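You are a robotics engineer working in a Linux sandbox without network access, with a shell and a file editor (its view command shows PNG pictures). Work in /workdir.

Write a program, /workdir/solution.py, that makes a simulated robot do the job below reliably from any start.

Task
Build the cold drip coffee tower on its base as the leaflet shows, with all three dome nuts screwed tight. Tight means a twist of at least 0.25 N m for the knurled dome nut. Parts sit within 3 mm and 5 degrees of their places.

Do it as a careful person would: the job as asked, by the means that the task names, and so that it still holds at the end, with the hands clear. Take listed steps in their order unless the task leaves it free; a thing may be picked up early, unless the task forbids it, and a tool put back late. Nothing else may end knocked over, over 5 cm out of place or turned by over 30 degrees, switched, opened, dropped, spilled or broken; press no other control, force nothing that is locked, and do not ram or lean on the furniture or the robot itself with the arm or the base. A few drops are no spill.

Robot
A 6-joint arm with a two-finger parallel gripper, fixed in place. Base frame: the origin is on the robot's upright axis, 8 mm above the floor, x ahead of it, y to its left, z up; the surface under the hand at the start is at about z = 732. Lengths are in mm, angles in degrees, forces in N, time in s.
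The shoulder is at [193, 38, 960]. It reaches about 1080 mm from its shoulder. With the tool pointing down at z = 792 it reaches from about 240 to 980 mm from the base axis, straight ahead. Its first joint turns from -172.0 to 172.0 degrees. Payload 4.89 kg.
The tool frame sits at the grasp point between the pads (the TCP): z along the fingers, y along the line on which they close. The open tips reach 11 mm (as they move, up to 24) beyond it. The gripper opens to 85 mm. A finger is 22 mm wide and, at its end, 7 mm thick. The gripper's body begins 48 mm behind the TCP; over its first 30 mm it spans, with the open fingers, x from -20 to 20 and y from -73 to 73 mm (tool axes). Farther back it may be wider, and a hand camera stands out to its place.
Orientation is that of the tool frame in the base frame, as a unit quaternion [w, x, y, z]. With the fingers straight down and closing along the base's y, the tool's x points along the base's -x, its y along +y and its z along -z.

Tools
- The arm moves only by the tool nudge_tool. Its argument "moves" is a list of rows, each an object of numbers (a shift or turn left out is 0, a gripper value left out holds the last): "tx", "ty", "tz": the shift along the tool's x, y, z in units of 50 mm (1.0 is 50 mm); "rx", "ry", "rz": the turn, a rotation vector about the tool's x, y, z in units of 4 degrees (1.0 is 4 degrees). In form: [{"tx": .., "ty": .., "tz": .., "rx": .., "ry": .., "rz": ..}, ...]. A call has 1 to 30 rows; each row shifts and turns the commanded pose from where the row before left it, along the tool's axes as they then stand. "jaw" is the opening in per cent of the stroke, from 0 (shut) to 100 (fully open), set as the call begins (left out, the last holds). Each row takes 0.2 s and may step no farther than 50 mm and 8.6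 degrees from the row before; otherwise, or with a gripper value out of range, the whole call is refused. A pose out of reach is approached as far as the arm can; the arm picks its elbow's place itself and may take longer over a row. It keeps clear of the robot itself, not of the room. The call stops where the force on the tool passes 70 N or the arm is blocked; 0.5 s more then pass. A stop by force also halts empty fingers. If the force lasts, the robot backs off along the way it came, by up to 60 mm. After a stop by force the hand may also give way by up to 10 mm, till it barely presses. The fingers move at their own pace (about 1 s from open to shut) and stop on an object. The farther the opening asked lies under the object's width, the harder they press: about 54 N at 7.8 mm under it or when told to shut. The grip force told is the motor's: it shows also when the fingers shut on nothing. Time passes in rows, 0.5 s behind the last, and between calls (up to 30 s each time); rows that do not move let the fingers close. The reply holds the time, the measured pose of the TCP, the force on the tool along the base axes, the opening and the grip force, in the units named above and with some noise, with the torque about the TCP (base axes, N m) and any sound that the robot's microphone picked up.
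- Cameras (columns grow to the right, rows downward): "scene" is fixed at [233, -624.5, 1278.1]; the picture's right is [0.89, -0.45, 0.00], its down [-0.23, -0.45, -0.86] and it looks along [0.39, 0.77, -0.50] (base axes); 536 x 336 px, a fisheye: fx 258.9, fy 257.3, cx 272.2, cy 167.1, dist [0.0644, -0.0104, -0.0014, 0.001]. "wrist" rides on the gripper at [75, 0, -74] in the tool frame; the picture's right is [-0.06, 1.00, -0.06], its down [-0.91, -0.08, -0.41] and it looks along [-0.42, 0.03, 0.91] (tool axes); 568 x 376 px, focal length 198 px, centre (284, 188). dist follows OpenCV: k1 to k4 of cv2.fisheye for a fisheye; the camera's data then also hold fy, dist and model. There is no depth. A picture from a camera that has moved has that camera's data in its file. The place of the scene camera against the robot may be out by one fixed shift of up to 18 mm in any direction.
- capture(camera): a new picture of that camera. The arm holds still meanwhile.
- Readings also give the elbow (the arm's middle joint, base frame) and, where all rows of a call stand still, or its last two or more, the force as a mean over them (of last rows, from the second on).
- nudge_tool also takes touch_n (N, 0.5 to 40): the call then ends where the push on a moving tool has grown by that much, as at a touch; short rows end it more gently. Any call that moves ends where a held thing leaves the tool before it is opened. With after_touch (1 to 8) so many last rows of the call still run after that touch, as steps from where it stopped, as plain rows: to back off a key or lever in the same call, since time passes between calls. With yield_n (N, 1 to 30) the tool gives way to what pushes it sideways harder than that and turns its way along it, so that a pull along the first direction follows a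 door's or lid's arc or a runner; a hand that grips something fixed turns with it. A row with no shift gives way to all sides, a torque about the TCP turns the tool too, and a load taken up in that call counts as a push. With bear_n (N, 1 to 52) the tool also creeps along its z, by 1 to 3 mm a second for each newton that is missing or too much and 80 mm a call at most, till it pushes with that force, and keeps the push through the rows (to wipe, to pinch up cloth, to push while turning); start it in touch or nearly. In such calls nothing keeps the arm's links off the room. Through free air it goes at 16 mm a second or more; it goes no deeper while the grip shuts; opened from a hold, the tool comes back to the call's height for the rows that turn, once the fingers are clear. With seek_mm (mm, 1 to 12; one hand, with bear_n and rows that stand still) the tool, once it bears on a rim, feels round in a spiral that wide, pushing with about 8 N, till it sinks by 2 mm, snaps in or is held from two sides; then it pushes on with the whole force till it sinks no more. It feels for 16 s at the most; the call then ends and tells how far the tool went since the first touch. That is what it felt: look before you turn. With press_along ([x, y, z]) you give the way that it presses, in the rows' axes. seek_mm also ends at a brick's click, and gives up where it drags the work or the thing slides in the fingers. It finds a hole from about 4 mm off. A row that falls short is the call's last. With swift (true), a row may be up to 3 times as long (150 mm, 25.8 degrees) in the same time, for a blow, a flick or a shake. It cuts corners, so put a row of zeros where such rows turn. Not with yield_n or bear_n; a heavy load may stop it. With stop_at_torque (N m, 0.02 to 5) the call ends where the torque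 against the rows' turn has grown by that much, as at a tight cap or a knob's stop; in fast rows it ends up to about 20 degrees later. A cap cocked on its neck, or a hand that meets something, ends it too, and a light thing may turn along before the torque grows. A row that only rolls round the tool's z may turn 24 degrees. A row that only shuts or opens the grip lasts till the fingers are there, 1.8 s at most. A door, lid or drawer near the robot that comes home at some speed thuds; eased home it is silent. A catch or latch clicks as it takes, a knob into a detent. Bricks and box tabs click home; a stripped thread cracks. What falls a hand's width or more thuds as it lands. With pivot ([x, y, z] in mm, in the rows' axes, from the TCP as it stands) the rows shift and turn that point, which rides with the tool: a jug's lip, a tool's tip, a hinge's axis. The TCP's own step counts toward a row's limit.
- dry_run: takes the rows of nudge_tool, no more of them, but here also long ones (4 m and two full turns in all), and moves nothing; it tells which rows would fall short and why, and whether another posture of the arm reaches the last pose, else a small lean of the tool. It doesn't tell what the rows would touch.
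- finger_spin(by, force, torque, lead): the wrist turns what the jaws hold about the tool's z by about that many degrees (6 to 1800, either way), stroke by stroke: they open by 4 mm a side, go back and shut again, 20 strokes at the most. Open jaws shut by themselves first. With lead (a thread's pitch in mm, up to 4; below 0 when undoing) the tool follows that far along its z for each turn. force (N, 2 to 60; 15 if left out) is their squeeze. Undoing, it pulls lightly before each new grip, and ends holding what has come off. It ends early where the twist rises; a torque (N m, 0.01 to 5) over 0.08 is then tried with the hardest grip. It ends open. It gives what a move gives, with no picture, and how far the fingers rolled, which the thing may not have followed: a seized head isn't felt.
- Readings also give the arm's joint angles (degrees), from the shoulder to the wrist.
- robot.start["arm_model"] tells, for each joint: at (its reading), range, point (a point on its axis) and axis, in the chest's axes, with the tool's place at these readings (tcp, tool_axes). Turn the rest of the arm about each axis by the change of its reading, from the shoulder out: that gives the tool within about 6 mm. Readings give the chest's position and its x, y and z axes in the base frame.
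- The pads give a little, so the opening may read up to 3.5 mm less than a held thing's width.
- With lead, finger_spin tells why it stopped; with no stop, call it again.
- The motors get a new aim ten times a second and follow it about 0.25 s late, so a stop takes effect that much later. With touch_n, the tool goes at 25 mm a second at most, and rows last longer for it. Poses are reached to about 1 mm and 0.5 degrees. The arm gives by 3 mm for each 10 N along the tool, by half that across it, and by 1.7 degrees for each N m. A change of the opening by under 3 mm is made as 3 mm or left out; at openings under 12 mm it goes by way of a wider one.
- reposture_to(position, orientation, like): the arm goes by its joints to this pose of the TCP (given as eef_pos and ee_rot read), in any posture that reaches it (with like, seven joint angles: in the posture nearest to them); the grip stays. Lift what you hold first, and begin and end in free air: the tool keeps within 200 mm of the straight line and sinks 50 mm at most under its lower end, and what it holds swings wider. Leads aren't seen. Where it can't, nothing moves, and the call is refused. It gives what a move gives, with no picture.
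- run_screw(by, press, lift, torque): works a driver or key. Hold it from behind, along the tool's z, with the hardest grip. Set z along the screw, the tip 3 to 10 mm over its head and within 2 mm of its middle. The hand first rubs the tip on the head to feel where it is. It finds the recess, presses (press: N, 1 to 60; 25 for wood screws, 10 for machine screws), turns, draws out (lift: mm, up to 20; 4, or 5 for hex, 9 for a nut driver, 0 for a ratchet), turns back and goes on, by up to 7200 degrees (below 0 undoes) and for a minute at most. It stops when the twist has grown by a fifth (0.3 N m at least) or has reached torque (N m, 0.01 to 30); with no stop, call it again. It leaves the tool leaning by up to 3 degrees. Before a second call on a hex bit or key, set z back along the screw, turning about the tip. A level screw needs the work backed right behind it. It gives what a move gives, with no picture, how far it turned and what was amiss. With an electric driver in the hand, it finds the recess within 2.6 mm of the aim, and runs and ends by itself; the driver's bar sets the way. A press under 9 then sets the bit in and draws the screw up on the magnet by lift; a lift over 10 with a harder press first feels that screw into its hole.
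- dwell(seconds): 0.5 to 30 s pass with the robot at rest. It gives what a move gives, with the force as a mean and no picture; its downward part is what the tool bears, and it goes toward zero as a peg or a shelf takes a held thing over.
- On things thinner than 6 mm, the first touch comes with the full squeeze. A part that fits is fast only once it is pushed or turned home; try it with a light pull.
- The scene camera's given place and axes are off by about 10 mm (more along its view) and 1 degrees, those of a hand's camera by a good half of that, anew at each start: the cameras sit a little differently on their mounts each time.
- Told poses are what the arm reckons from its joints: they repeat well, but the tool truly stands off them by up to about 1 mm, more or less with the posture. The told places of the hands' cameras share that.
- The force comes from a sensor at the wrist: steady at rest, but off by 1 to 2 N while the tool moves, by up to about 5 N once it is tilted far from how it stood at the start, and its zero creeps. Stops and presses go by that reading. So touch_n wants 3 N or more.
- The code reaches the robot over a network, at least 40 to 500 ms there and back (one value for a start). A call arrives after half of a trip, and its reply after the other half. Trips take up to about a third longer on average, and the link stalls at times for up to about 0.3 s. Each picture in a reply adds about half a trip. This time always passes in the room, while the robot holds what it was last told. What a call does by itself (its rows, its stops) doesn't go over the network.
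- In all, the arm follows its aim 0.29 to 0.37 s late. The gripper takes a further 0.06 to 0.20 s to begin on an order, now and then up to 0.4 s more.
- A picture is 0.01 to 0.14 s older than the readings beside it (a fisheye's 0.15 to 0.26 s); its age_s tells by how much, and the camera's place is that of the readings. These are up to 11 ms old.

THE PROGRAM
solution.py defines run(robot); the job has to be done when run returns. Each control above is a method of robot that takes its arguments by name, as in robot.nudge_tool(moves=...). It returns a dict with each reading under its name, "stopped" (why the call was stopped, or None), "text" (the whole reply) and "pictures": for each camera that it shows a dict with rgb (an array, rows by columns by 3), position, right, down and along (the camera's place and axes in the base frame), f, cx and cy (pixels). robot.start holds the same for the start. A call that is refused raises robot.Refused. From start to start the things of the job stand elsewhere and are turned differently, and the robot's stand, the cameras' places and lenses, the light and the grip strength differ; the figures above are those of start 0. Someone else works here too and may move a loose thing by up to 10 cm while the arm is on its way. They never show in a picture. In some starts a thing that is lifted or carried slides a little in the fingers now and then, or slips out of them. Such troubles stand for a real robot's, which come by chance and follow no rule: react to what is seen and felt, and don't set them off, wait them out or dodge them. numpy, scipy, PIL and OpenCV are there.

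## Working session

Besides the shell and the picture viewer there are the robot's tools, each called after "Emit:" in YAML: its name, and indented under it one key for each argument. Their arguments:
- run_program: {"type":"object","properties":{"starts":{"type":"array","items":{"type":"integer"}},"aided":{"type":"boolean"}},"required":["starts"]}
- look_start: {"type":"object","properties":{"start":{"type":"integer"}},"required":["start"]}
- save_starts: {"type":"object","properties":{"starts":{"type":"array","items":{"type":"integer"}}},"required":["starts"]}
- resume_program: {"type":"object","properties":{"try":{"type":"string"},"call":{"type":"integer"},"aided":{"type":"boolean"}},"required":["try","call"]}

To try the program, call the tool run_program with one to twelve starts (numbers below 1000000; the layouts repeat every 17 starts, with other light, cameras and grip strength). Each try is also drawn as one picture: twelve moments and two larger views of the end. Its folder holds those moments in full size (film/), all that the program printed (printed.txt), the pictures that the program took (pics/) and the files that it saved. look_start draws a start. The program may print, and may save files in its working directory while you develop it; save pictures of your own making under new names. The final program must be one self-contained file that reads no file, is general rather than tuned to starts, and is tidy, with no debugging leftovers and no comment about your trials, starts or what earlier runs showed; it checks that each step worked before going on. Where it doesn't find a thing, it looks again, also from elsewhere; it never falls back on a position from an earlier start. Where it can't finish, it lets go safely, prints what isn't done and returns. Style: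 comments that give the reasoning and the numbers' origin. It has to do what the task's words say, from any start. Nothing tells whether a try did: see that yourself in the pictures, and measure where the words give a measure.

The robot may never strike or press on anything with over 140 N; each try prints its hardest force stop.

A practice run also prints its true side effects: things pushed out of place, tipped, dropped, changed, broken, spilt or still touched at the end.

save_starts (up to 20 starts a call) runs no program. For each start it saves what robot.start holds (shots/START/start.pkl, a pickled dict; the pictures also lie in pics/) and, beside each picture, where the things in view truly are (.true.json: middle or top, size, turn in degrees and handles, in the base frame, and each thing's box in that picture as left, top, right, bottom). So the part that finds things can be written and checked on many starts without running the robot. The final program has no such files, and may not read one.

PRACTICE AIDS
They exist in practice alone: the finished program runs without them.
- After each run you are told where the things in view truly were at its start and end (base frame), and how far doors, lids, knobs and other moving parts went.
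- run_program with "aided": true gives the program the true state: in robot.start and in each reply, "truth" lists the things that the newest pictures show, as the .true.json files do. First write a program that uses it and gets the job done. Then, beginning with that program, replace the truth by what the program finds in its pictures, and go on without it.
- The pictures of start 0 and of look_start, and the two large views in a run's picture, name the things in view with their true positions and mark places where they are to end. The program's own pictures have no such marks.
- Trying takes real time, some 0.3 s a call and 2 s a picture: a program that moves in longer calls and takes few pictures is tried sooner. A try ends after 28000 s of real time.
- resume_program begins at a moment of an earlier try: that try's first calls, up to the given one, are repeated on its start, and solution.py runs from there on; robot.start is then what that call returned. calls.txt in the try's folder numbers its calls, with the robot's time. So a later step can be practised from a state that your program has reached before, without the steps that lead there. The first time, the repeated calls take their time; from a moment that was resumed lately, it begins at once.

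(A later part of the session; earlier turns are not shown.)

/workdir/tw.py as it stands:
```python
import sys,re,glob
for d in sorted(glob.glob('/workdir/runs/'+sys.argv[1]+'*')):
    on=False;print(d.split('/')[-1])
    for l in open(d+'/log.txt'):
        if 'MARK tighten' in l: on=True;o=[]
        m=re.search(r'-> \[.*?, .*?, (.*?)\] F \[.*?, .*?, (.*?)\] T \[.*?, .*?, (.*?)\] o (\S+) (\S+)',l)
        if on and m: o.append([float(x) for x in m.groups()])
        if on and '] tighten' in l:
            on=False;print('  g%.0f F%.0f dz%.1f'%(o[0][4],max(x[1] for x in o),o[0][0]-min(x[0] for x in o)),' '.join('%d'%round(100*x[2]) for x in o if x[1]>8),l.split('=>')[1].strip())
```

```bash
cd /workdir && cat src/b_vision.py; cat src/z_dev.py; cat traces.py; cat lg.sh; cat off.py
```

```text
# --------------------------------------------------------------------------
# The hand's outline. The fingers are four-bar links, 57 mm long from a pivot
# 12.7 mm off the middle and 80 mm behind the TCP, which gives the data sheet's
# tips: 11 mm beyond the TCP when open, 24 mm when shut.
# --------------------------------------------------------------------------

def tip_reach(opening):
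    return 11 + 0.96 * (np.sqrt(57.15 ** 2 - (opening / 2 - 5.1) ** 2) - 43.2)


def hand_bars(opening):
    """The hand as bars in the tool frame: (end, end, half thickness, half width in x)."""
    tip, half = tip_reach(opening), opening / 2
    joint = (half + 7.6, tip - 47.5)
    elbow = (joint[0] + 17.5, joint[1] - 7)
    crank = (np.interp(opening, [0, 21, 51, 85], [58, 61, 64, 64]), -67 - 0.27 * opening)
    sides = [((half + 3.5, tip), (half + 3.5, tip - 38), 3.5, 11),
             ((half + 9, tip - 6), (half + 9, tip - 44), 4.5, 8),
             ((joint[0], joint[1] + 6), (12.7, -85), 6, 19.5),
             (joint, (elbow[0] + 4, elbow[1]), 6, 13.5),
             (elbow, (crank[0], crank[1] - 6), 6, 13.5),
             ((12, -50), (12, -110), 14, 20), ((32, -70), (32, -110), 12, 20)]
    return [(np.array([0, side * a[0], a[1]]), np.array([0, side * b[0], b[1]]), thick, wide)
            for side in (-1, 1) for a, b, thick, wide in sides]


def bar_points(a, b, thick, wide, spacing):
    """Points on a bar's faces."""
    across = unit(np.cross(b - a, [1.0, 0, 0]))
    spans = (np.linalg.norm(b - a), 2 * thick, 2 * wide)
    grid = np.stack(np.meshgrid(*[np.linspace(-1, 1, 2 + int(s / spacing)) for s in spans]), -1)
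    grid = grid[np.abs(grid).max(-1) == 1]
    return (a + b) / 2 + grid @ np.array([(b - a) / 2, thick * across, [wide, 0, 0]])


@functools.cache
def hand_points(opening):
    """The whole hand, with the camera on +x, the box on -x and the wrist behind."""
    blocks = [((88, 0, -88), (88, 0, -125), 18, 22), ((52, 0, -108), (52, 0, -135), 10, 15),
              ((-46, 0, -88), (-46, 0, -128), 18, 11)]
    bars = hand_bars(opening) + [(np.array(a, float), np.array(b, float), t, w)
                                 for a, b, t, w in blocks]
    wrist = [39 * level(np.arange(0, 360, 10.0)) - z * UP for z in range(108, 200, 15)]
    return np.vstack([bar_points(*bar, 6) for bar in bars] + wrist)


# --------------------------------------------------------------------------
# Pictures
# --------------------------------------------------------------------------

class Mount:
    """How the wrist camera truly sits: a shift and a turn in its told axes."""

    def __init__(self):
        self.error = np.zeros(6)
        self.known = False


class View:
    """One wrist picture with the tool's pose and opening at that moment."""

    def __init__(self, picture, mount, tcp, tool, opening):
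        self.rgb, self.f, self.mount = picture["rgb"], picture["f"], mount
        self.tcp, self.tool, self.opening = tcp, tool, opening
        # cx, cy count from the picture's corner; pixel indices from its first pixel's middle.
        self.centre = np.array([picture["cx"], picture["cy"]]) - 0.5
        axes = np.array([picture[k] for k in ("right", "down", "along")], float).T
        self.told_axes = Rotation.from_matrix(axes).as_matrix()
        self.told_eye = np.array(picture["position"], float)
        # Colour slopes relative to the local brightness, in units of the picture's own
        # grain, so that neither the light nor the camera's noise sets a threshold.
        smooth = cv2.GaussianBlur(self.rgb.astype(np.float32), (0, 0), 0.6)
        light = np.sqrt(cv2.GaussianBlur(smooth.mean(2), (0, 0), 4) + 15)[..., None]
        self.dx, self.dy = cv2.Scharr(smooth, -1, 1, 0) / light, cv2.Scharr(smooth, -1, 0, 1) / light
        grain = np.percentile(np.sqrt((self.dx ** 2 + self.dy ** 2).sum(2)), 50)
        self.dx /= grain
        self.dy /= grain
        self.apply_mount()

    def apply_mount(self):
        self.eye = self.told_eye + self.told_axes @ self.mount.error[:3]
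        self.axes = self.told_axes @ turn(self.mount.error[3:])
        self.level = None
        covered = np.zeros(self.rgb.shape[:2], np.uint8)
        for bar in hand_bars(self.opening):
            corners = self.pixels(self.tcp + bar_points(*bar, 1e3) @ self.tool.T)
            cv2.fillConvexPoly(covered, cv2.convexHull(corners.round().astype(np.int32)), 1)
        margin = 7 if self.mount.known else 31
        self.free = cv2.dilate(covered, np.ones((margin, margin), np.uint8)) == 0
        self.free[:3] = self.free[-3:] = self.free[:, :3] = self.free[:, -3:] = False

    def pixels(self, points):
        local = (points - self.eye) @ self.axes
        return self.centre + self.f * local[..., :2] / np.maximum(local[..., 2:], 5.0)

    def shows(self, pixels):
        """Whether pixels lie in the picture and off the fingers."""
        at = np.clip(pixels.round(), 0, np.array(self.free.shape[::-1]) - 1).astype(int)
        return self.free[at[..., 1], at[..., 0]]

    def slopes(self, pixels, normals):
        """Strength of the colour slope across and along lines, for rows of pixels."""
        at = pixels.astype(np.float32)
        dx, dy = (cv2.remap(d, at, None, cv2.INTER_LINEAR) for d in (self.dx, self.dy))
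        nx, ny = normals[..., :1].astype(np.float32), normals[..., 1:].astype(np.float32)
        across, along = dx * nx + dy * ny, dx * ny - dy * nx
        return (np.sqrt(np.einsum("...i,...i", across, across)),
                np.sqrt(np.einsum("...i,...i", along, along)))

    def level_edges(self):
        """Per pixel: the edge there, taken as level, by the cosine and sine of twice its
        bearing (times its worth), and whether the pixel shows the room at all."""
        if self.level is None:
            xx, yy, xy = ((a * b).sum(2) for a, b in
                          ((self.dx, self.dx), (self.dy, self.dy), (self.dx, self.dy)))
            angle, power = 0.5 * np.arctan2(2 * xy, xx - yy), np.hypot(2 * xy, xx - yy)
            v, u = np.indices(angle.shape)
            nx, ny = np.cos(angle), np.sin(angle)
            nz = -(nx * (u - self.centre[0]) + ny * (v - self.centre[1])) / self.f
            normal = np.dstack([nx, ny, nz]) @ self.axes.T
            twice = 2 * np.arctan2(normal[..., 1], normal[..., 0])
            worth = power / (power + 5) * self.free
            self.level = np.dstack([worth * np.cos(twice), worth * np.sin(twice),
                                    self.free]).astype(np.float32)
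        return self.level

    def edges_of(self, body, others=()):
        """The body's visible edge points, and their normals in the picture."""
        points, tangents = body.shape.outline(body.inward(self.eye))
        points, tangents = body.outward(points), tangents @ body.axes.T
        pixels = self.pixels(points)
        seen = self.shows(pixels)
        for other in others:
            seen &= ~hidden(other.inward(points), other.inward(self.eye), other.shape.bulk)
        run = unit(self.pixels(points + 0.1 * tangents) - pixels)
        return points[seen], (run[:, ::-1] * [1, -1])[seen], seen.mean()


def edge_worth(across, along):
    """0 to 1: how surely there is an edge in the expected direction. It saturates early,
    so that the faint rims of glass count nearly as much as those of dark wood."""
    clean = np.maximum(across - 1.5 * along, 0) ** 2
    return clean / (clean + 3.0)


def match(body, views, shifts=np.zeros((1, 3)), others=()):
    """Share of the body's edges that the views show, for each shift of the body."""
    total, count = np.zeros(len(shifts)), 0.0
    for view in views:
        points, normals, share = view.edges_of(body, others)
        if len(points) < 25:
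            continue
        step = 1 + len(points) * len(shifts) // 60000
        points, normals = points[::step], normals[::step]
        weight = share / np.sum((view.eye - body.middle) ** 2)
        worth = edge_worth(*view.slopes(view.pixels(points + shifts[:, None]), normals))
        total += weight * worth.mean(1)
        count += weight
    return total / count if count else total


def slide(body, views, span, step, others=(), ways=np.eye(3)[:2]):
    """The body at its best match on a grid of shifts in a plane, and that match."""
    ticks = np.arange(-span, span + step / 2, step)
    shifts = np.stack(np.meshgrid(ticks, ticks), -1).reshape(-1, 2) @ ways
    scores = match(body, views, shifts, others)
    return body.moved(shifts[scores.argmax()]), scores.max()


def fit(body, views, doubt, others=(), frame=np.eye(3), about=None, widths=(2, 1.5, 1, 1)):
    """Draws the body's edges onto the nearest edges of the views.

    doubt holds how far off the body may be: three shifts and three turns (about
    a point, in the axes of frame) and the scale; a zero pins that freedom.
    widths are the search widths in pixels, round by round.
    """
    doubt = np.array(doubt, float)
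    free = np.flatnonzero(doubt)
    change = np.zeros(7)

    def changed(x):
        return body.moved(frame @ x[:3], frame @ x[3:6], x[6], about)

    for width in widths:
        now = changed(change)
        nudged = [changed(change + 1e-3 * np.eye(7)[k]) for k in free]
        offsets = np.arange(-2 * width - 0.5, 2 * width + 0.6, 0.5)
        rates, gaps, worths = [], [], []
        for view in views:
            points, normals, _ = view.edges_of(now, others)
            if len(points) < 10:
                continue
            pixels, rows = view.pixels(points), np.arange(len(points))
            across, along = view.slopes(pixels[:, None] + offsets[:, None] * normals[:, None],
                                        normals[:, None])
            across = cv2.GaussianBlur(across, (3, 1), 0)
            before, here, after = across[:, :-2], across[:, 1:-1], across[:, 2:]
            worth = edge_worth(here, along[:, 1:-1]) * ((here >= before) & (here > after))
            best = (worth * np.exp(-0.5 * (offsets[1:-1] / width) ** 2)).argmax(1)
            a, b, c = before[rows, best], here[rows, best], after[rows, best]
            gaps.append(offsets[1:-1][best] + 0.25 * (c - a) / np.maximum(2 * b - a - c, 1e-6))
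            worths.append(worth[rows, best])
            local = now.inward(points)
            rates.append(np.stack([((view.pixels(n.outward(local)) - pixels) * normals).sum(1)
                                   for n in nudged], 1) / 1e-3)
        if not gaps:
            break
        rate, gap, worth = np.vstack(rates), np.concatenate(gaps), np.concatenate(worths)
        step = np.zeros(len(free))
        for _ in range(6):
            weight = worth / (1 + ((gap - rate @ step) / (0.4 * width)) ** 2)
            step = np.linalg.solve(rate.T @ (rate * weight[:, None]) + np.diag(doubt[free] ** -2),
                                   rate.T @ (weight * gap) - change[free] / doubt[free] ** 2)
        change[free] += step
    return changed(change)


def feature_tracks(views):
    """Spots that show in three views or more: (view, track, direction in the camera)."""
    sift = cv2.SIFT_create(contrastThreshold=0.015, enable_precise_upscale=True)
    spots = []
    for view in views:
        keys, looks = sift.detectAndCompute(cv2.cvtColor(view.rgb, cv2.COLOR_RGB2GRAY),
                                            view.free.astype(np.uint8))
        small = [i for i, key in enumerate(keys) if key.size < 8]  # large blobs have no sharp place
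        flat = (np.array([keys[i].pt for i in small]).reshape(-1, 2) - view.centre) / view.f
        spots.append((np.c_[flat, np.ones(len(flat))], looks[small] if small else None))
    parent = {}

    def root(spot):
        while parent.setdefault(spot, spot) != spot:
            spot = parent[spot]
        return spot

    for i, j in itertools.combinations(range(len(views)), 2):
        if min(len(spots[i][0]), len(spots[j][0])) < 8:
            continue
        pairs = [a for a, b in cv2.BFMatcher().knnMatch(spots[i][1], spots[j][1], 2)
                 if a.distance < 0.7 * b.distance]
        for pair in pairs if len(pairs) >= 8 else ():
            a, b = spots[i][0][pair.queryIdx], spots[j][0][pair.trainIdx]
            normal = unit(np.cross(views[i].axes @ a, views[j].axes @ b))
            # Rays to one spot miss each other by no more than twice the mount's error.
            if abs(normal @ (views[j].eye - views[i].eye)) < (2 if views[i].mount.known else 22):
                parent[root((i, *a))] = root((j, *b))
    tracks = {}
    for spot in list(parent):
        tracks.setdefault(root(spot), []).append(spot)
    sound = [t for t in tracks.values() if 3 <= len(t) == len({spot[0] for spot in t})]
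    rows = np.array([(k, *spot) for k, track in enumerate(sound) for spot in track]).reshape(-1, 5)
    return rows[:, 1].astype(int), rows[:, 0].astype(int), rows[:, 2:]


def room_spots(views, calibrate=False):
    """The well-seen spots in the room. To calibrate, the mount's error is adjusted till the
    rays to each spot meet; that needs views with large turns and tilts between them."""
    mount = views[0].mount
    seen_in, track, direction = feature_tracks(views)
    if len(track) < 60:
        return np.zeros((0, 3))
    told_axes = np.array([v.told_axes for v in views])[seen_in]
    told_eyes = np.array([v.told_eye for v in views])[seen_in]

    def triangulate(error):
        axes, eyes = told_axes @ turn(error[3:]), told_eyes + told_axes @ error[:3]
        rays = unit(np.einsum("nij,nj->ni", axes, direction))
        weight = np.ones(len(rays))
        for _ in range(2):
            off_ray = (np.eye(3) - rays[:, :, None] * rays[:, None]) * weight[:, None, None]
            a, b = np.zeros((track.max() + 1, 3, 3)), np.zeros((track.max() + 1, 3, 1))
            np.add.at(a, track, off_ray)
            np.add.at(b, track, off_ray @ eyes[..., None])
            spots = np.linalg.solve(a + 1e-12 * np.eye(3), b)[track, :, 0]
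            local = np.einsum("nji,nj->ni", axes, spots - eyes)
            weight = (300 / np.maximum(np.linalg.norm(local, axis=1), 50)) ** 2
        return spots, views[0].f * (local[:, :2] / np.maximum(local[:, 2:], 20) - direction[:, :2])

    good = np.ones(len(track), bool)
    for limit in (3, 1.5, 1) if mount.known else (9, 3, 1.5):
        if calibrate:
            mount.error = least_squares(lambda e: triangulate(e)[1][good].ravel(), mount.error,
                                        loss="cauchy", f_scale=limit / 3, max_nfev=12).x
        spots, misses = triangulate(mount.error)
        worst = np.zeros(track.max() + 1)
        np.maximum.at(worst, track, np.linalg.norm(misses, axis=1))
        good = worst[track] < limit
        if good.sum() < 30:
            return np.zeros((0, 3))
    mount.known = True
    for view in views:
        view.apply_mount()
    return np.unique(spots[good & (np.bincount(track)[track] > 3)], axis=0)


class Chart:
    """A level grid over the bench, on which the edges of all views are laid together."""

    def __init__(self, views, centre, span, step):
        self.views, self.step = views, step
        self.corner = np.array(centre[:2]) - span
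        self.size = int(2 * span / step) + 1
        self.fields = {}

    def laid(self, view, image, z, how=cv2.INTER_LINEAR):
        lens = np.array([[view.f, 0, view.centre[0]], [0, view.f, view.centre[1]], [0, 0, 1]])
        grid = np.c_[self.step * np.eye(3)[:, :2], np.r_[self.corner, z] - view.eye]
        return cv2.warpPerspective(image, lens @ view.axes.T @ grid, (self.size, self.size),
                                   flags=how | cv2.WARP_INVERSE_MAP)

    def field(self, z):
        """Edges at one height, as the cosine and sine of twice their direction. Edges that
        truly lie at this height add up over the views; all others blur out."""
        if z not in self.fields:
            total = np.zeros((3, self.size, self.size), np.float32)
            ticks = np.arange(self.size, dtype=np.float32) * self.step
            for view in self.views:
                x, y, h = (np.r_[self.corner, z] - view.eye).astype(np.float32)
                nearness = h * h / ((ticks + x) ** 2 + (ticks[:, None] + y) ** 2 + h * h) ** 2
                total += self.laid(view, view.level_edges(), z).transpose(2, 0, 1) * nearness
            self.fields[z] = total[:2] / (total[2] + 0.1 * total[2].max())
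        return self.fields[z]

    def rings(self, rims):
        """For each grid point, how well level circles (x, y, r, z) about it show."""
        score, length = 0, 0
        for z in np.unique(rims[:, 3]):
            here = rims[rims[:, 3] == z]
            half = int((np.hypot(here[:, 0], here[:, 1]) + here[:, 2]).max() / self.step) + 3
            gy, gx = np.mgrid[-half:half + 1, -half:half + 1] * self.step
            kernel = 0
            for x, y, r, _ in here:
                out = gx - x + 1j * (gy - y)
                band = np.exp(-((np.abs(out) - r) / self.step) ** 2)
                kernel, length = kernel + band * np.exp(2j * np.angle(out)), length + band.sum()
            for part, plane in zip((kernel.real, kernel.imag), self.field(z)):
                score = score + cv2.filter2D(plane, -1, part.astype(np.float32),
                                             borderType=cv2.BORDER_CONSTANT)
        return score / length

    def peaks(self, score, count, spacing):
        window = np.ones((2 * int(spacing / self.step) + 1,) * 2, np.uint8)
        at = np.argwhere((score == cv2.dilate(score, window)) & (score > 0))
        at = at[np.argsort(-score[tuple(at.T)])[:count]]
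        return self.corner + self.step * at[:, ::-1]


# ======================= development wrapper =======================
import pickle, time, traceback, base64, zlib
np.set_printoptions(suppress=True, linewidth=220, precision=2)
_SH = {s.name: s for s in LEAFLET_ORDER + [BASE]}
_TN = {FLASK: 'drip flask', SHELF: 'tower shelf', CYLINDER: 'coffee cylinder', FILTER: 'ceramic filter', SPREADER: 'drip spreader',
       PILLAR: 'tower pillar', NUT: 'knurled dome nut', VESSEL: 'water vessel', LID: 'tower lid', BASE: 'tower base'}
class _D: calls = 0; pics = []; lines = []; job = None; truth = None; clock = 0; marks = {}; depth = 0
def _log(*a):
    _D.lines.append('[c%d p%d t%.0f] ' % (_D.calls, len(_D.pics) - 1, _D.clock) + ' '.join(str(x) for x in a))
def _pack(x):
    if isinstance(x, Body): return ('BODY', x.shape.name, x.place.tolist(), x.axes.tolist(), float(x.scale))
    if isinstance(x, np.ndarray): return ('ARR', x.tolist(), x.shape)
    if isinstance(x, (list, tuple)): return type(x)(_pack(y) for y in x)
    if isinstance(x, np.generic): return x.item()
    return x if isinstance(x, (int, float, str, bool, type(None))) else None
def _unpack(x):
    if isinstance(x, tuple) and x and isinstance(x[0], str):
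        if x[0] == 'BODY': return Body(_SH[x[1]], *x[2:])
        if x[0] == 'ARR': return np.array(x[1]).reshape(x[2])
    if isinstance(x, (list, tuple)): return type(x)(_unpack(y) for y in x)
    return x
def _state():
    j = _D.job
    d = {k: _pack(v) for k, v in vars(j).items() if k != 'arm'}
    d['mount'] = _pack(j.arm.mount.error)
    return d
def _true(b):
    best = None
    for o in _D.truth or []:
        if o['name'] == _TN[b.shape] and 'centre' in o:
            c = np.r_[o['centre'][:2], o['foot_top_z'][0]]
            if b.shape is SHELF: c = c - 16.5 * b.scale * level(o['yaw'] + 90.)
            if best is None or np.linalg.norm(c - b.place) < np.linalg.norm(best[0] - b.place): best = (c, o)
    return '' if best is None else ' err%s tilt%s' % ((b.place - best[0]).round(1), best[1].get('tilt'))
def _show(x):
    if isinstance(x, Body): return '%s@%s lean%.1f%s%s' % (x.shape.name, x.place.round(2), x.lean, '' if x.shape.round else ' yaw%.2f' % bearing_of(x.axes[:, 0]), _true(x))
    if isinstance(x, Grip): return 'grip(h%.0f t%.0f w%.1f)' % (heading_of(x.tool), x.tilt, x.width)
    if isinstance(x, View): return 'view'
    if isinstance(x, np.ndarray) and x.shape == (3, 3): return 'R(h%.0f t%.0f)' % (heading_of(x), np.degrees(np.arccos(np.clip(-x[2, 2], -1, 1))))
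    if isinstance(x, (list, tuple)): return '(' + ', '.join(_show(y) for y in x) + ')' if len(x) < 5 else '(%d)' % len(x)
    if isinstance(x, (float, np.floating)): return '%.2f' % x
    return str(x)
class _Robot:
    def __init__(s, r): s.r = r; s.start = r.start; s.Refused = r.Refused
    def __getattr__(s, name):
        f = getattr(s.r, name)
        def call(**kw):
            _D.calls += 1
            r = f(**kw)
            _D.clock = r.get('clock', _D.clock)
            if name == 'capture':
                a = _D.job.arm; p = dict(r['pictures'][kw['camera']]); _D.truth = r.get('truth')
                p.update(tcp=a.tcp.copy(), R=a.tool.copy(), opening=a.opening, truth=r.get('truth'), call=_D.calls, state=_state())
                _D.pics.append(p)
            else:
                o = {k: (len(v) if k == 'moves' else np.round(np.asarray(v, float), 2)) for k, v in kw.items()}
                _log('    .', name, ' '.join('%s=%s' % kv for kv in o.items()), '->', r.get('eef_pos'), 'F', r.get('force'), 'T', r.get('wrist_torque'), 'o', r.get('opening'), r.get('gripper_force'), (r.get('stopped') or '')[:110],
                     {k: v for k, v in r.items() if not k.startswith('stopped') and k not in ('stopped', 'text', 'clock', 'eef_pos', 'ee_rot', 'force', 'wrist_torque', 'opening', 'gripper_force', 'joint angles', 'elbow', 'chest position', 'chest axes', 'pictures', 'truth', 'mean force', "joints allow a turn about the tool's z of")} or '',
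                     repr(r['text'][:600]) if name not in ('nudge_tool', 'dwell') or 'seek_mm' in kw else '')
            return r
        return call
def _trace(name, after=None, args=True):
    if not hasattr(Job, name): return
    f = getattr(Job, name)
    def g(self, *a, **k):
        if name in ('add_part', 'screw_down', 'tighten', 'put'):
            _D.marks[_D.calls] = _state(); _log('MARK', name, _D.calls, 'built', len(self.built))
        try:
            r = f(self, *a, **k)
        except Setback as e:
            _log('!!', name, 'Setback:', e); raise
        _log(name, _show(list(a)) if args else '', '=>', _show(r), after(self, a, r) if after else '')
        return r
    setattr(Job, name, g)
#TRACES
_init = Job.__init__
_RESUME = None
def _init2(self, robot):
    _init(self, robot); _D.job = self
    if _RESUME:
        d = pickle.loads(base64.b64decode(_RESUME))
        self.arm.mount.error = _unpack(d.pop('mount')); self.arm.mount.known = True
        for k, v in d.items(): setattr(self, k, _unpack(v))
Job.__init__ = _init2
_run = run
#EXTRA
def run(robot):
    t = time.time(); c = time.process_time()
    try:
        _run(_Robot(robot))
    except Exception:
        print(traceback.format_exc()[-200:]); _log(traceback.format_exc())
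    open('log.txt', 'w').write('\n'.join(_D.lines) + '\n')
    for p in _D.pics: p['rgb'] = None
    pickle.dump(_D.pics, open('meta.pkl', 'wb')); pickle.dump(_D.marks, open('marks.pkl', 'wb'))
    print('built', len(_D.job.built), 'calls', _D.calls, 'pics', len(_D.pics), 'clock %.0f real %.0f cpu %.0f' % (_D.clock, time.time() - t, time.process_time() - c))
_trace('survey', lambda j, a, r: '\n  base ' + _show(j.base) + ' k%.3f mount %s' % (j.base.scale, j.arm.mount.error))
_trace('find_parts', lambda j, a, r: ''.join('\n  ' + _show(b) for b in j.loose), False)
_trace('plan', args=False)
_trace('locate', args=False)
_trace('take', lambda j, a, r: _show(a[1]), False)
_trace('check_hold', lambda j, a, r: _show(j.in_hand()) + ' m%.2f' % match(j.in_hand(), [a[0]])[0] + ' intool %s' % ((j.in_hand().place - j.arm.tcp) @ j.arm.tool).round(1), False)
_trace('recheck_base', lambda j, a, r: _show(j.base) + ' m%.2f' % match(j.base, a[0], others=j.built + ([j.in_hand()] if j.held else []))[0], False)
_trace('lower', args=False)
_trace('on_tower', lambda j, a, r: ' rel %s off %s' % (j.base.inward(r.place), r.place - j.goal()[0].place) if r else '', False)
for _n in ('put', 'add_part', 'turning_arc', 'put_back', 'back_off'): _trace(_n, args=False)
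_trace('tighten', args=False)
_ps = plainly_seen
def plainly_seen(body, views, others):
    _log('seen?', _show(body), 'm%.2f' % match(body, views, others=others)[0]); return _ps(body, views, others)
_trace('plan_tow', args=False)
#!/bin/bash
# lg.sh RUN FROMCALL TOCALL [width]
awk -v a=$2 -v b=$3 '{c=substr($1,3)+0} /^\[c/{on=(c>=a&&c<=b)} on' /workdir/runs/$1/log.txt | sed 's/nudge_tool //; s/    \. //; s/=> None//; s/stop_at_torque/sat/; s/swift=0.0//; s/stopped in row \([0-9]*\): the torque.*/TORQ \1/; s/stopped in row \([0-9]*\): the force on the tool changed.*/TOUCH \1/; s/  */ /g; s/, / /g' | cut -c1-${4:-170}
import pickle,glob,time,sys,os
import numpy as np
np.set_printoptions(suppress=True,linewidth=200,precision=2)
open('/workdir/tmp/core.py','w').write(''.join(open(f).read() for f in sorted(glob.glob('/workdir/src/[a-y]_*.py'))));exec(compile(open('/workdir/tmp/core.py').read(),'/workdir/tmp/core.py','exec'))
from mont import mont
NAMES={'drip flask':FLASK,'tower shelf':SHELF,'coffee cylinder':CYLINDER,'ceramic filter':FILTER,'drip spreader':SPREADER,'tower pillar':PILLAR,'knurled dome nut':NUT,'water vessel':VESSEL,'tower lid':LID,'tower base':BASE}
def loadviews(d,error=None):
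    v=pickle.load(open(d+'/views.pkl','rb'));m=Mount()
    if error is not None: m.error=error;m.known=True
    return [View(p,m,p['tcp'],p['R'],p['opening']) for p in v if 'fy' not in p],v
def draw(view,bodies,K=3,crop=None,others=()):
    im=cv2.resize(view.rgb,None,fx=K,fy=K,interpolation=cv2.INTER_CUBIC)
    for b in bodies:
        for u in view.pixels(view.edges_of(b,others)[0]): cv2.circle(im,tuple(((u+.5)*K).astype(int)),0 if K<3 else 1,(0,255,0),-1)
    c,_=cv2.findContours(cv2.resize(view.free.astype(np.uint8),None,fx=K,fy=K,interpolation=0),cv2.RETR_LIST,cv2.CHAIN_APPROX_NONE);cv2.drawContours(im,c,-1,(255,0,0))
    if crop:
        u=np.clip((view.pixels(bodies[0].middle)*K).astype(int),crop*K,np.array(im.shape[1::-1])-crop*K);im=im[u[1]-crop*K:u[1]+crop*K,u[0]-crop*K:u[0]+crop*K]
    return im
from PIL import Image
_SH={s.name:s for s in LEAFLET_ORDER+[BASE]}
def unpack(x):
    if isinstance(x, tuple) and x and isinstance(x[0], str):
        if x[0] == 'BODY': return Body(_SH[x[1]], *x[2:])
        if x[0] == 'ARR': return np.array(x[1]).reshape(x[2])
    if isinstance(x, (list, tuple)): return type(x)(unpack(y) for y in x)
    return x
class Fake:
    start=pickle.load(open('/workdir/shots/0/start.pkl','rb'))
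class Run:
    def __init__(s,name):
        s.d=sorted(glob.glob('/workdir/runs/'+name+'*'),key=len)[0];s.meta=pickle.load(open(s.d+'/meta.pkl','rb'))
        s.mount=Mount();s.mount.error=unpack(s.meta[-1]['state']['mount']);s.mount.known=True
    def view(s,i):
        p=dict(s.meta[i]);p['rgb']=np.array(Image.open(sorted(glob.glob(s.d+'/pics/*_wrist.png'),key=lambda f:(len(f),f))[-len(s.meta):][i]).convert('RGB'))
        return View(p,s.mount,p['tcp'],p['R'],p['opening'])
    def job(s,i):
        j=Job(Fake());j.arm.mount=s.mount;p=s.meta[i]
        for k,v in p['state'].items():
            if k!='mount': setattr(j,k,unpack(v))
        j.arm.tcp,j.arm.tool,j.arm.opening=p['tcp'],p['R'],p['opening']
        return j
    def truth(s,i,name=''):
        return [o for o in s.meta[i]['truth'] or [] if name in o['name']]
```

```bash
cd /workdir && for r in runs/023_*; do echo "== $r"; cat $r/printed.txt | cut -c1-200 | tail -12; done; python3 tw.py 023
```

```text
== runs/023_start20
Setback: the base is no longer where it was
Setback: the base is no longer where it was
Setback: the base is no longer where it was
Setback: the dome nut is no longer where it was
Setback: the dome nut is no longer where it was
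Not done: dome nut, water vessel, lid
built 11 calls 615 pics 188 clock 1385 real 1511 cpu 84
== runs/023_start21
Setback: the tower does not come near
Setback: the tower does not come near
Setback: the tower does not come near
Setback: the tower does not come near
Setback: the tower does not come near
Not done: dome nut, dome nut, dome nut, water vessel, lid
built 9 calls 824 pics 228 clock 1849 real 2313 cpu 190
== runs/023_start23
The tower is built.
built 14 calls 594 pics 153 clock 1198 real 1520 cpu 67
== runs/023_start24
The tower is built.
built 14 calls 599 pics 159 clock 1206 real 1673 cpu 81
== runs/023_start26
The tower is built.
built 14 calls 558 pics 152 clock 1148 real 1422 cpu 77
== runs/023_start27
Setback: stopped on the way: stopped in row 11: the held thing left the tool; the commanded pose is now the measured one
Setback: stopped on the way: stopped in row 10: the held thing left the tool; the commanded pose is now the measured one
Setback: the dome nut is no longer where it was
Setback: the dome nut is no longer where it was
Setback: the dome nut is no longer where it was
Not done: dome nut, water vessel, lid
built 11 calls 576 pics 183 clock 1339 real 1411 cpu 91
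== runs/023_start28
Setback: the dome nut is no longer where it was
The tower is built.
built 14 calls 641 pics 173 clock 1356 real 1792 cpu 106
== runs/023_start29
Setback: the shelf does not go in
Setback: the shelf does not go in
Setback: the base is no longer where it was
Setback: the base is no longer where it was
Setback: the shelf has slipped out of the fingers
Not done: shelf, dome nut, dome nut, dome nut, water vessel, lid
built 8 calls 523 pics 180 clock 987 real 864 cpu 74
== runs/023_start31
The tower is built.
built 14 calls 538 pics 151 clock 1314 real 1517 cpu 65
== runs/023_start32
Setback: the dome nut is out of reach
Setback: the dome nut is out of reach
Setback: the dome nut is out of reach
Setback: the dome nut does not sit in its place
Setback: the dome nut is out of reach
Not done: dome nut, water vessel, lid
built 11 calls 623 pics 193 clock 1306 real 1492 cpu 118
== runs/023_start33
Setback: the fingers have lost the nut
Setback: the fingers have lost the nut
Setback: the fingers have lost the nut
The tower is built.
built 14 calls 888 pics 193 clock 1751 real 3199 cpu 100
== runs/023_start34
The tower is built.
built 14 calls 574 pics 155 clock 1126 real 1460 cpu 63
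023_start20
  g55 F36 dz5.4 2 0 21 5 10 -2 -3 -21 -13 -12 5 22 29 35 35 26 53 True
  g55 F30 dz2.4 -7 -8 -10 7 17 24 36 41 True
023_start21
023_start23
  g44 F37 dz2.3 -2 -3 11 18 20 33 41 50 True
  g45 F37 dz1.9 -1 -3 10 12 20 28 39 43 True
  g48 F38 dz3.6 -5 -1 22 23 1 -3 -13 -10 31 44 46 True
023_start24
  g53 F32 dz3.1 -3 -4 -4 -10 10 -3 -6 12 23 31 39 47 True
  g44 F32 dz3.1 5 5 17 8 20 21 35 37 33 True
  g52 F30 dz5.3 -11 -12 -4 11 18 -1 27 8 10 23 29 81 True
023_start26
  g47 F30 dz4.2 -2 -1 18 13 13 29 39 52 True
  g41 F20 dz3.7 2 3 24 33 43 True
  g41 F31 dz2.6 -2 -5 21 6 3 27 38 53 True
023_start27
  g54 F38 dz4.0 -4 -3 13 22 3 -1 -3 -11 -11 29 37 36 45 True
  g54 F43 dz1.5 4 14 14 29 39 35 47 True
023_start28
  g45 F31 dz1.4 -1 -1 14 14 26 35 43 True
  g47 F38 dz2.8 -2 -3 -7 -2 18 -2 -7 28 35 41 True
  g45 F42 dz3.2 0 0 20 21 12 14 38 52 True
023_start29
023_start31
  g51 F39 dz3.3 4 -1 18 25 6 3 3 33 37 51 True
  g55 F36 dz1.2 21 22 46 59 True
  g47 F36 dz3.6 3 5 28 34 46 True
023_start32
  g43 F25 dz1.9 4 7 16 25 36 45 True
  g44 F26 dz3.6 26 25 33 40 True
023_start33
  g31 F27 dz5.2 -3 -3 0 1 0 17 47 42 True
  g31 F18 dz4.2 -1 0 -1 1 0 False
  g30 F20 dz5.0 0 2 1 1 1 3 False
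  g31 F21 dz4.8 -1 -3 0 2 2 2 False
  g31 F24 dz8.9 1 -4 0 12 14 15 18 5 13 False
  g18 F15 dz4.9 10 14 13 7 False
  g18 F11 dz7.9 10 16 11 8 False
  g18 F15 dz4.8 8 4 4 2 2 27 False
  g24 F13 dz4.8 7 -1 12 5 6 False
  g18 F12 dz8.5 4 9 14 True
  g30 F28 dz4.4 0 3 -1 20 45 43 True
023_start34
  g47 F27 dz1.6 1 -1 17 23 33 35 52 True
  g46 F27 dz3.2 -5 -6 11 23 29 34 40 50 True
  g48 F31 dz6.8 -3 -4 -12 -12 -4 5 46 72 True
```

```bash
cd /workdir && grep -v '    \. ' runs/023_start20/log.txt | awk '/built 9/{on=1} on' | cut -c1-190 | head -90
```

```text
[c408 p150 t885] MARK add_part 408 built 9
[c408 p150 t885] plan  => (14.01, grip(h-5 t0 w24.0), -29.20) 
[c408 p150 t885] plan  => (13.50, grip(h-21 t0 w24.0), -29.20) 
[c408 p150 t885] plan  => (15.10, grip(h-0 t8 w24.0), -29.20) 
[c413 p152 t899] seen? dome nut@[ 600.46 -158.63  738.31] lean0.0 err[-0.5 -0.6  1.3] tilt0 m0.78
[c413 p152 t899] locate  => dome nut@[ 600.46 -158.63  738.31] lean0.0 err[-0.5 -0.6  1.3] tilt0 
[c416 p153 t903] seen? dome nut@[ 600.72 -158.13  738.21] lean0.0 err[-0.3 -0.1  1.2] tilt0 m0.61
[c416 p153 t903] locate  => dome nut@[ 600.72 -158.13  738.21] lean0.0 err[-0.3 -0.1  1.2] tilt0 
[c420 p155 t909] check_hold  => None dome nut@[ 600.31 -158.08  768.14] lean0.3 err[-0.7 -0.1  1.1] tilt0 m0.79 intool [ 0.1  0.  26.1]
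[c420 p155 t909] take  => None grip(h-21 t0 w24.0)
[c420 p155 t909] MARK put 420 built 9
[c422 p156 t914] check_hold  => None dome nut@[ 808.69 -415.2   961.22] lean0.4 err[-0.3 -0.2  1.2] tilt0 m0.62 intool [ 0.1  0.  26.5]
[c422 p156 t914] recheck_base  => True base@[ 795.73 -351.53  737.94] lean0.0 yaw40.68 err[-0.3 -0.5  0.9] tilt0 m0.54
[c424 p157 t916] check_hold  => None dome nut@[ 808.09 -414.91  947.32] lean0.2 err[0.1 0.1 1.3] tilt0 m0.52 intool [ 0.1  0.  26.5]
[c424 p157 t916] recheck_base  => True base@[ 795.52 -351.48  738.12] lean0.1 yaw40.64 err[-0.5 -0.5  1.1] tilt0 m0.56
[c429 p157 t926] lower  => 8.34 
[c429 p157 t926] put  => False 
[c435 p159 t937] recheck_base  => True base@[ 795.81 -352.26  738.05] lean0.1 yaw40.49 err[-0.2 -1.3  1.1] tilt0 m0.58
[c435 p159 t937] seen? dome nut@[ 807.98 -415.28  932.58] lean0.2 err[-0.  -0.3  0.6] tilt0 m0.76
[c435 p159 t937] on_tower  => dome nut@[ 807.98 -415.28  932.58] lean0.2 err[-0.  -0.3  0.6] tilt0  rel [-32.51 -57.01 198.  ] off [0.28 0.43 8.15]
[c468 p159 t1050] MARK tighten 468 built 9
[c494 p159 t1091] tighten  => True 
[c500 p161 t1101] recheck_base  => True base@[ 803.73 -357.7   737.7 ] lean0.1 yaw33.80 err[-1.3 -0.7  0.7] tilt0 m0.51
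[c500 p161 t1101] seen? dome nut@[ 808.97 -422.39  923.82] lean0.1 err[-0.  -0.4 -0.2] tilt0 m0.59
[c500 p161 t1101] on_tower  => dome nut@[ 808.97 -422.39  923.82] lean0.1 err[-0.  -0.4 -0.2] tilt0  rel [-32.6  -57.78 189.44] off [ 0.67 -0.29 -0.26]
[c500 p161 t1101] add_part  => None 
[c500 p161 t1101] MARK add_part 500 built 10
[c500 p161 t1101] plan  => (14.06, grip(h-5 t0 w24.0), -26.20) 
[c500 p161 t1101] plan  => (15.14, grip(h-0 t8 w24.0), -26.20) 
[c505 p163 t1114] seen? dome nut@[ 523.91 -269.88  738.23] lean0.0 err[-0.1  0.1  1.2] tilt0 m0.80
[c505 p163 t1114] locate  => dome nut@[ 523.91 -269.88  738.23] lean0.0 err[-0.1  0.1  1.2] tilt0 
[c508 p164 t1118] seen? dome nut@[ 524.02 -270.37  738.08] lean0.0 err[ 0.  -0.4  1.1] tilt0 m0.73
[c508 p164 t1118] locate  => dome nut@[ 524.02 -270.37  738.08] lean0.0 err[ 0.  -0.4  1.1] tilt0 
[c516 p166 t1130] check_hold  => None dome nut@[ 523.65 -269.48  768.13] lean0.0 err[-0.4 -0.5  1.1] tilt0 m0.65 intool [ 0.6  0.  25.7]
[c516 p166 t1130] take  => None grip(h-5 t0 w24.0)
[c516 p166 t1130] MARK put 516 built 10
[c518 p167 t1136] check_hold  => None dome nut@[ 857.01 -323.06  963.42] lean0.3 err[ 0.  -0.1  1.4] tilt0 m0.55 intool [ 0.6  0.  25.7]
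[c518 p167 t1136] recheck_base  => True base@[ 804.06 -357.46  737.61] lean0.1 yaw33.89 err[-0.9 -0.5  0.6] tilt0 m0.54
[c520 p168 t1138] check_hold  => None dome nut@[ 857.64 -322.12  947.92] lean0.4 err[-0.4 -0.1  0.9] tilt0 m0.55 intool [ 0.6  0.  25.7]
[c520 p168 t1138] recheck_base  => True base@[ 803.92 -357.43  737.56] lean0.1 yaw33.87 err[-1.1 -0.4  0.6] tilt0 m0.62
[c524 p168 t1145] lower  => 9.40 
[c524 p168 t1145] put  => False 
[c530 p170 t1156] recheck_base  => True base@[ 804.5  -357.15  737.64] lean0.1 yaw33.97 err[-0.5 -0.2  0.6] tilt0 m0.47
[c530 p170 t1156] seen? dome nut@[ 858.76 -321.16  932.08] lean0.1 err[-0.2 -0.2  0.1] tilt0 m0.68
[c530 p170 t1156] on_tower  => dome nut@[ 858.76 -321.16  932.08] lean0.1 err[-0.2 -0.2  0.1] tilt0  rel [ 65.98  -0.26 198.1 ] off [ 0.14 -0.22  8.25]
[c563 p170 t1273] MARK tighten 563 built 10
[c574 p170 t1288] tighten  => True 
[c580 p172 t1298] recheck_base  => True base@[ 804.61 -357.08  737.93] lean0.1 yaw32.82 err[-0.4 -0.1  0.9] tilt0 m0.67
[c580 p172 t1298] seen? dome nut@[ 859.11 -321.87  923.77] lean0.1 err[-0.9 -0.9 -0.2] tilt0 m0.56
[c580 p172 t1298] on_tower  => dome nut@[ 859.11 -321.87  923.77] lean0.1 err[-0.9 -0.9 -0.2] tilt0  rel [ 65.87   0.25 189.32] off [-0.24  0.14 -0.37]
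[c580 p172 t1298] add_part  => None 
[c580 p172 t1298] MARK add_part 580 built 11
[c580 p172 t1298] plan  => (15.09, grip(h-0 t8 w24.0), -27.18) 
[c585 p174 t1312] seen? dome nut@[994.01  -4.7  738.77] lean0.0 err[ 54.  300.3   1.8] tilt0 m0.36
[c585 p174 t1312] !! locate Setback: the dome nut is no longer where it was
[c585 p174 t1312] !! take Setback: the dome nut is no longer where it was
[c585 p174 t1312] !! add_part Setback: the dome nut is no longer where it was
[c586 p174 t1314] back_off  => None 
[c605 p183 t1354] recheck_base  => True base@[ 804.57 -357.17  738.41] lean0.0 yaw33.55 m0.80
[c605 p183 t1354] find_parts  => None 
  lid@[ 466.57 -306.17  738.41] lean0.0 err[-1.4  0.8  1.4] tilt0
  dome nut@[991.57  -4.17 738.41] lean0.0 err[ 51.6 300.8   1.4] tilt0
  water vessel@[ 543.57 -430.17  738.41] lean0.0 err[-1.4 -0.2  1.4] tilt0
[c605 p183 t1354] survey () => None 
  base base@[ 804.57 -357.17  738.41] lean0.0 yaw33.55 k0.982 mount [-0.48  5.04  7.71 -0.23  0.29 -0.2 ]
[c605 p183 t1354] MARK add_part 605 built 11
[c609 p185 t1368] recheck_base  => True base@[ 804.6  -357.21  738.13] lean0.1 yaw33.10 err[-0.4 -0.2  1.1] tilt0 m0.69
[c609 p185 t1368] seen? dome nut@[ 747.72 -327.77  924.65] lean0.0 err[-61.3  94.2   0.6] tilt0 m0.18
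[c609 p185 t1368] on_tower  => None 
[c609 p185 t1368] plan  => (15.10, grip(h-0 t8 w24.0), -26.90) 
[c614 p187 t1382] seen? dome nut@[994.29  -4.34 738.62] lean0.0 err[ 54.3 300.7   1.6] tilt0 m0.34
[c614 p187 t1382] !! locate Setback: the dome nut is no longer where it was
[c614 p187 t1382] !! take Setback: the dome nut is no longer where it was
[c614 p187 t1382] !! add_part Setback: the dome nut is no longer where it was
[c615 p187 t1385] back_off  => None 
```

```bash
cd /workdir && ls runs/023_start20 runs/023_start20/film | head -40
```

```text
runs/023_start20:
calls.txt
film
film.png
log.txt
marks.pkl
meta.pkl
pics
printed.txt
solution.py

runs/023_start20/film:
00_0s.png
01_46s.png
02_109s.png
03_152s.png
04_218s.png
05_305s.png
06_478s.png
07_661s.png
08_869s.png
09_1020s.png
10_1199s.png
11_1385s.png
```

```bash
cd /workdir && grep -v '    \. ' runs/023_start20/log.txt | grep -n -B3 -A1 '!! ' | cut -c1-190 | head -60; grep -A16 'find_parts' runs/023_start20/log.txt | grep -E 'find_parts|nut'
```

```text
179-[c261 p95 t552] MARK put 261 built 8
180-[c263 p96 t557] check_hold  => None shelf@[ 796.53 -351.36  966.52] lean4.4 yaw41.12 err[-4.8 -2.1 45.5] tilt21 m0.33 intool [  5.8 -28.6  19.8]
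181-[c263 p96 t557] recheck_base  => False base@[ 795.72 -351.6   738.02] lean0.0 yaw40.54 err[0.7 0.4 2. ] tilt1 m0.24
182:[c263 p96 t557] !! put Setback: the base is no longer where it was
183:[c263 p96 t557] !! add_part Setback: the base is no longer where it was
184-[c266 p96 t566] lower  => 19.04 
--
208-[c304 p112 t650] MARK put 304 built 8
209-[c306 p113 t656] check_hold  => None shelf@[ 795.65 -351.98  966.  ] lean4.3 yaw160.71 err[-3.7 -1.7 43. ] tilt19 m0.32 intool [  5.1 -28.4  19. ]
210-[c306 p113 t656] recheck_base  => False base@[ 796.13 -351.11  737.84] lean0.1 yaw40.96 err[ 0.1 -0.1  0.8] tilt0 m0.33
211:[c306 p113 t656] !! put Setback: the base is no longer where it was
212:[c306 p113 t656] !! add_part Setback: the base is no longer where it was
213-[c309 p113 t666] lower  => 14.49 
--
237-[c348 p129 t751] MARK put 348 built 8
238-[c350 p130 t758] check_hold  => None shelf@[ 795.58 -351.71  962.71] lean3.9 yaw161.11 err[-4.7 -2.4 39.7] tilt18 m0.36 intool [  8.1 -28.8  19.2]
239-[c350 p130 t758] recheck_base  => False base@[ 796.14 -351.2   737.88] lean0.1 yaw41.01 err[ 0.1 -0.2  0.9] tilt0 m0.37
240:[c350 p130 t758] !! put Setback: the base is no longer where it was
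241:[c350 p130 t758] !! add_part Setback: the base is no longer where it was
242-[c353 p130 t768] lower  => 17.31 
--
328-[c580 p172 t1298] MARK add_part 580 built 11
329-[c580 p172 t1298] plan  => (15.09, grip(h-0 t8 w24.0), -27.18) 
330-[c585 p174 t1312] seen? dome nut@[994.01  -4.7  738.77] lean0.0 err[ 54.  300.3   1.8] tilt0 m0.36
331:[c585 p174 t1312] !! locate Setback: the dome nut is no longer where it was
332:[c585 p174 t1312] !! take Setback: the dome nut is no longer where it was
333:[c585 p174 t1312] !! add_part Setback: the dome nut is no longer where it was
334-[c586 p174 t1314] back_off  => None 
--
345-[c609 p185 t1368] on_tower  => None 
346-[c609 p185 t1368] plan  => (15.10, grip(h-0 t8 w24.0), -26.90) 
347-[c614 p187 t1382] seen? dome nut@[994.29  -4.34 738.62] lean0.0 err[ 54.3 300.7   1.6] tilt0 m0.34
348:[c614 p187 t1382] !! locate Setback: the dome nut is no longer where it was
349:[c614 p187 t1382] !! take Setback: the dome nut is no longer where it was
350:[c614 p187 t1382] !! add_part Setback: the dome nut is no longer where it was
351-[c615 p187 t1385] back_off  => None 
[c42 p20 t85] find_parts  => None 
  dome nut@[ 600.45 -158.24  737.45] lean0.0 err[-0.6 -0.2  0.4] tilt0
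  dome nut@[ 524.45 -269.24  737.45] lean0.0 err[0.4 0.8 0.4] tilt0
  dome nut@[ 940.45 -304.24  737.45] lean0.0 err[0.4 0.8 0.4] tilt0
[c288 p105 t612] find_parts  => None 
  dome nut@[ 523.96 -269.72  738.46] lean0.0 err[-0.   0.3  1.5] tilt0
  dome nut@[ 600.96 -158.72  738.46] lean0.0 err[-0.  -0.7  1.5] tilt0
  dome nut@[992.96  -4.72 738.46] lean0.0 err[ 53.  300.3   1.5] tilt0
[c331 p122 t710] find_parts  => None 
  dome nut@[ 523.95 -269.87  738.23] lean0.0 err[-0.1  0.1  1.2] tilt0
  dome nut@[ 600.95 -157.87  738.23] lean0.0 err[-0.1  0.1  1.2] tilt0
  dome nut@[991.95  -3.87 738.23] lean0.0 err[ 51.9 301.1   1.2] tilt0
[c375 p139 t814] find_parts  => None 
  dome nut@[ 523.88 -269.99  738.5 ] lean0.0 err[-0.1  0.   1.5] tilt0
  dome nut@[ 600.88 -157.99  738.5 ] lean0.0 err[-0.1  0.   1.5] tilt0
  dome nut@[992.88  -4.99 738.5 ] lean0.0 err[ 52.9 300.    1.5] tilt0
[c605 p183 t1354] find_parts  => None 
  dome nut@[991.57  -4.17 738.41] lean0.0 err[ 51.6 300.8   1.4] tilt0
[c609 p185 t1368] seen? dome nut@[ 747.72 -327.77  924.65] lean0.0 err[-61.3  94.2   0.6] tilt0 m0.18
[c614 p187 t1382] seen? dome nut@[994.29  -4.34 738.62] lean0.0 err[ 54.3 300.7   1.6] tilt0 m0.34
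```

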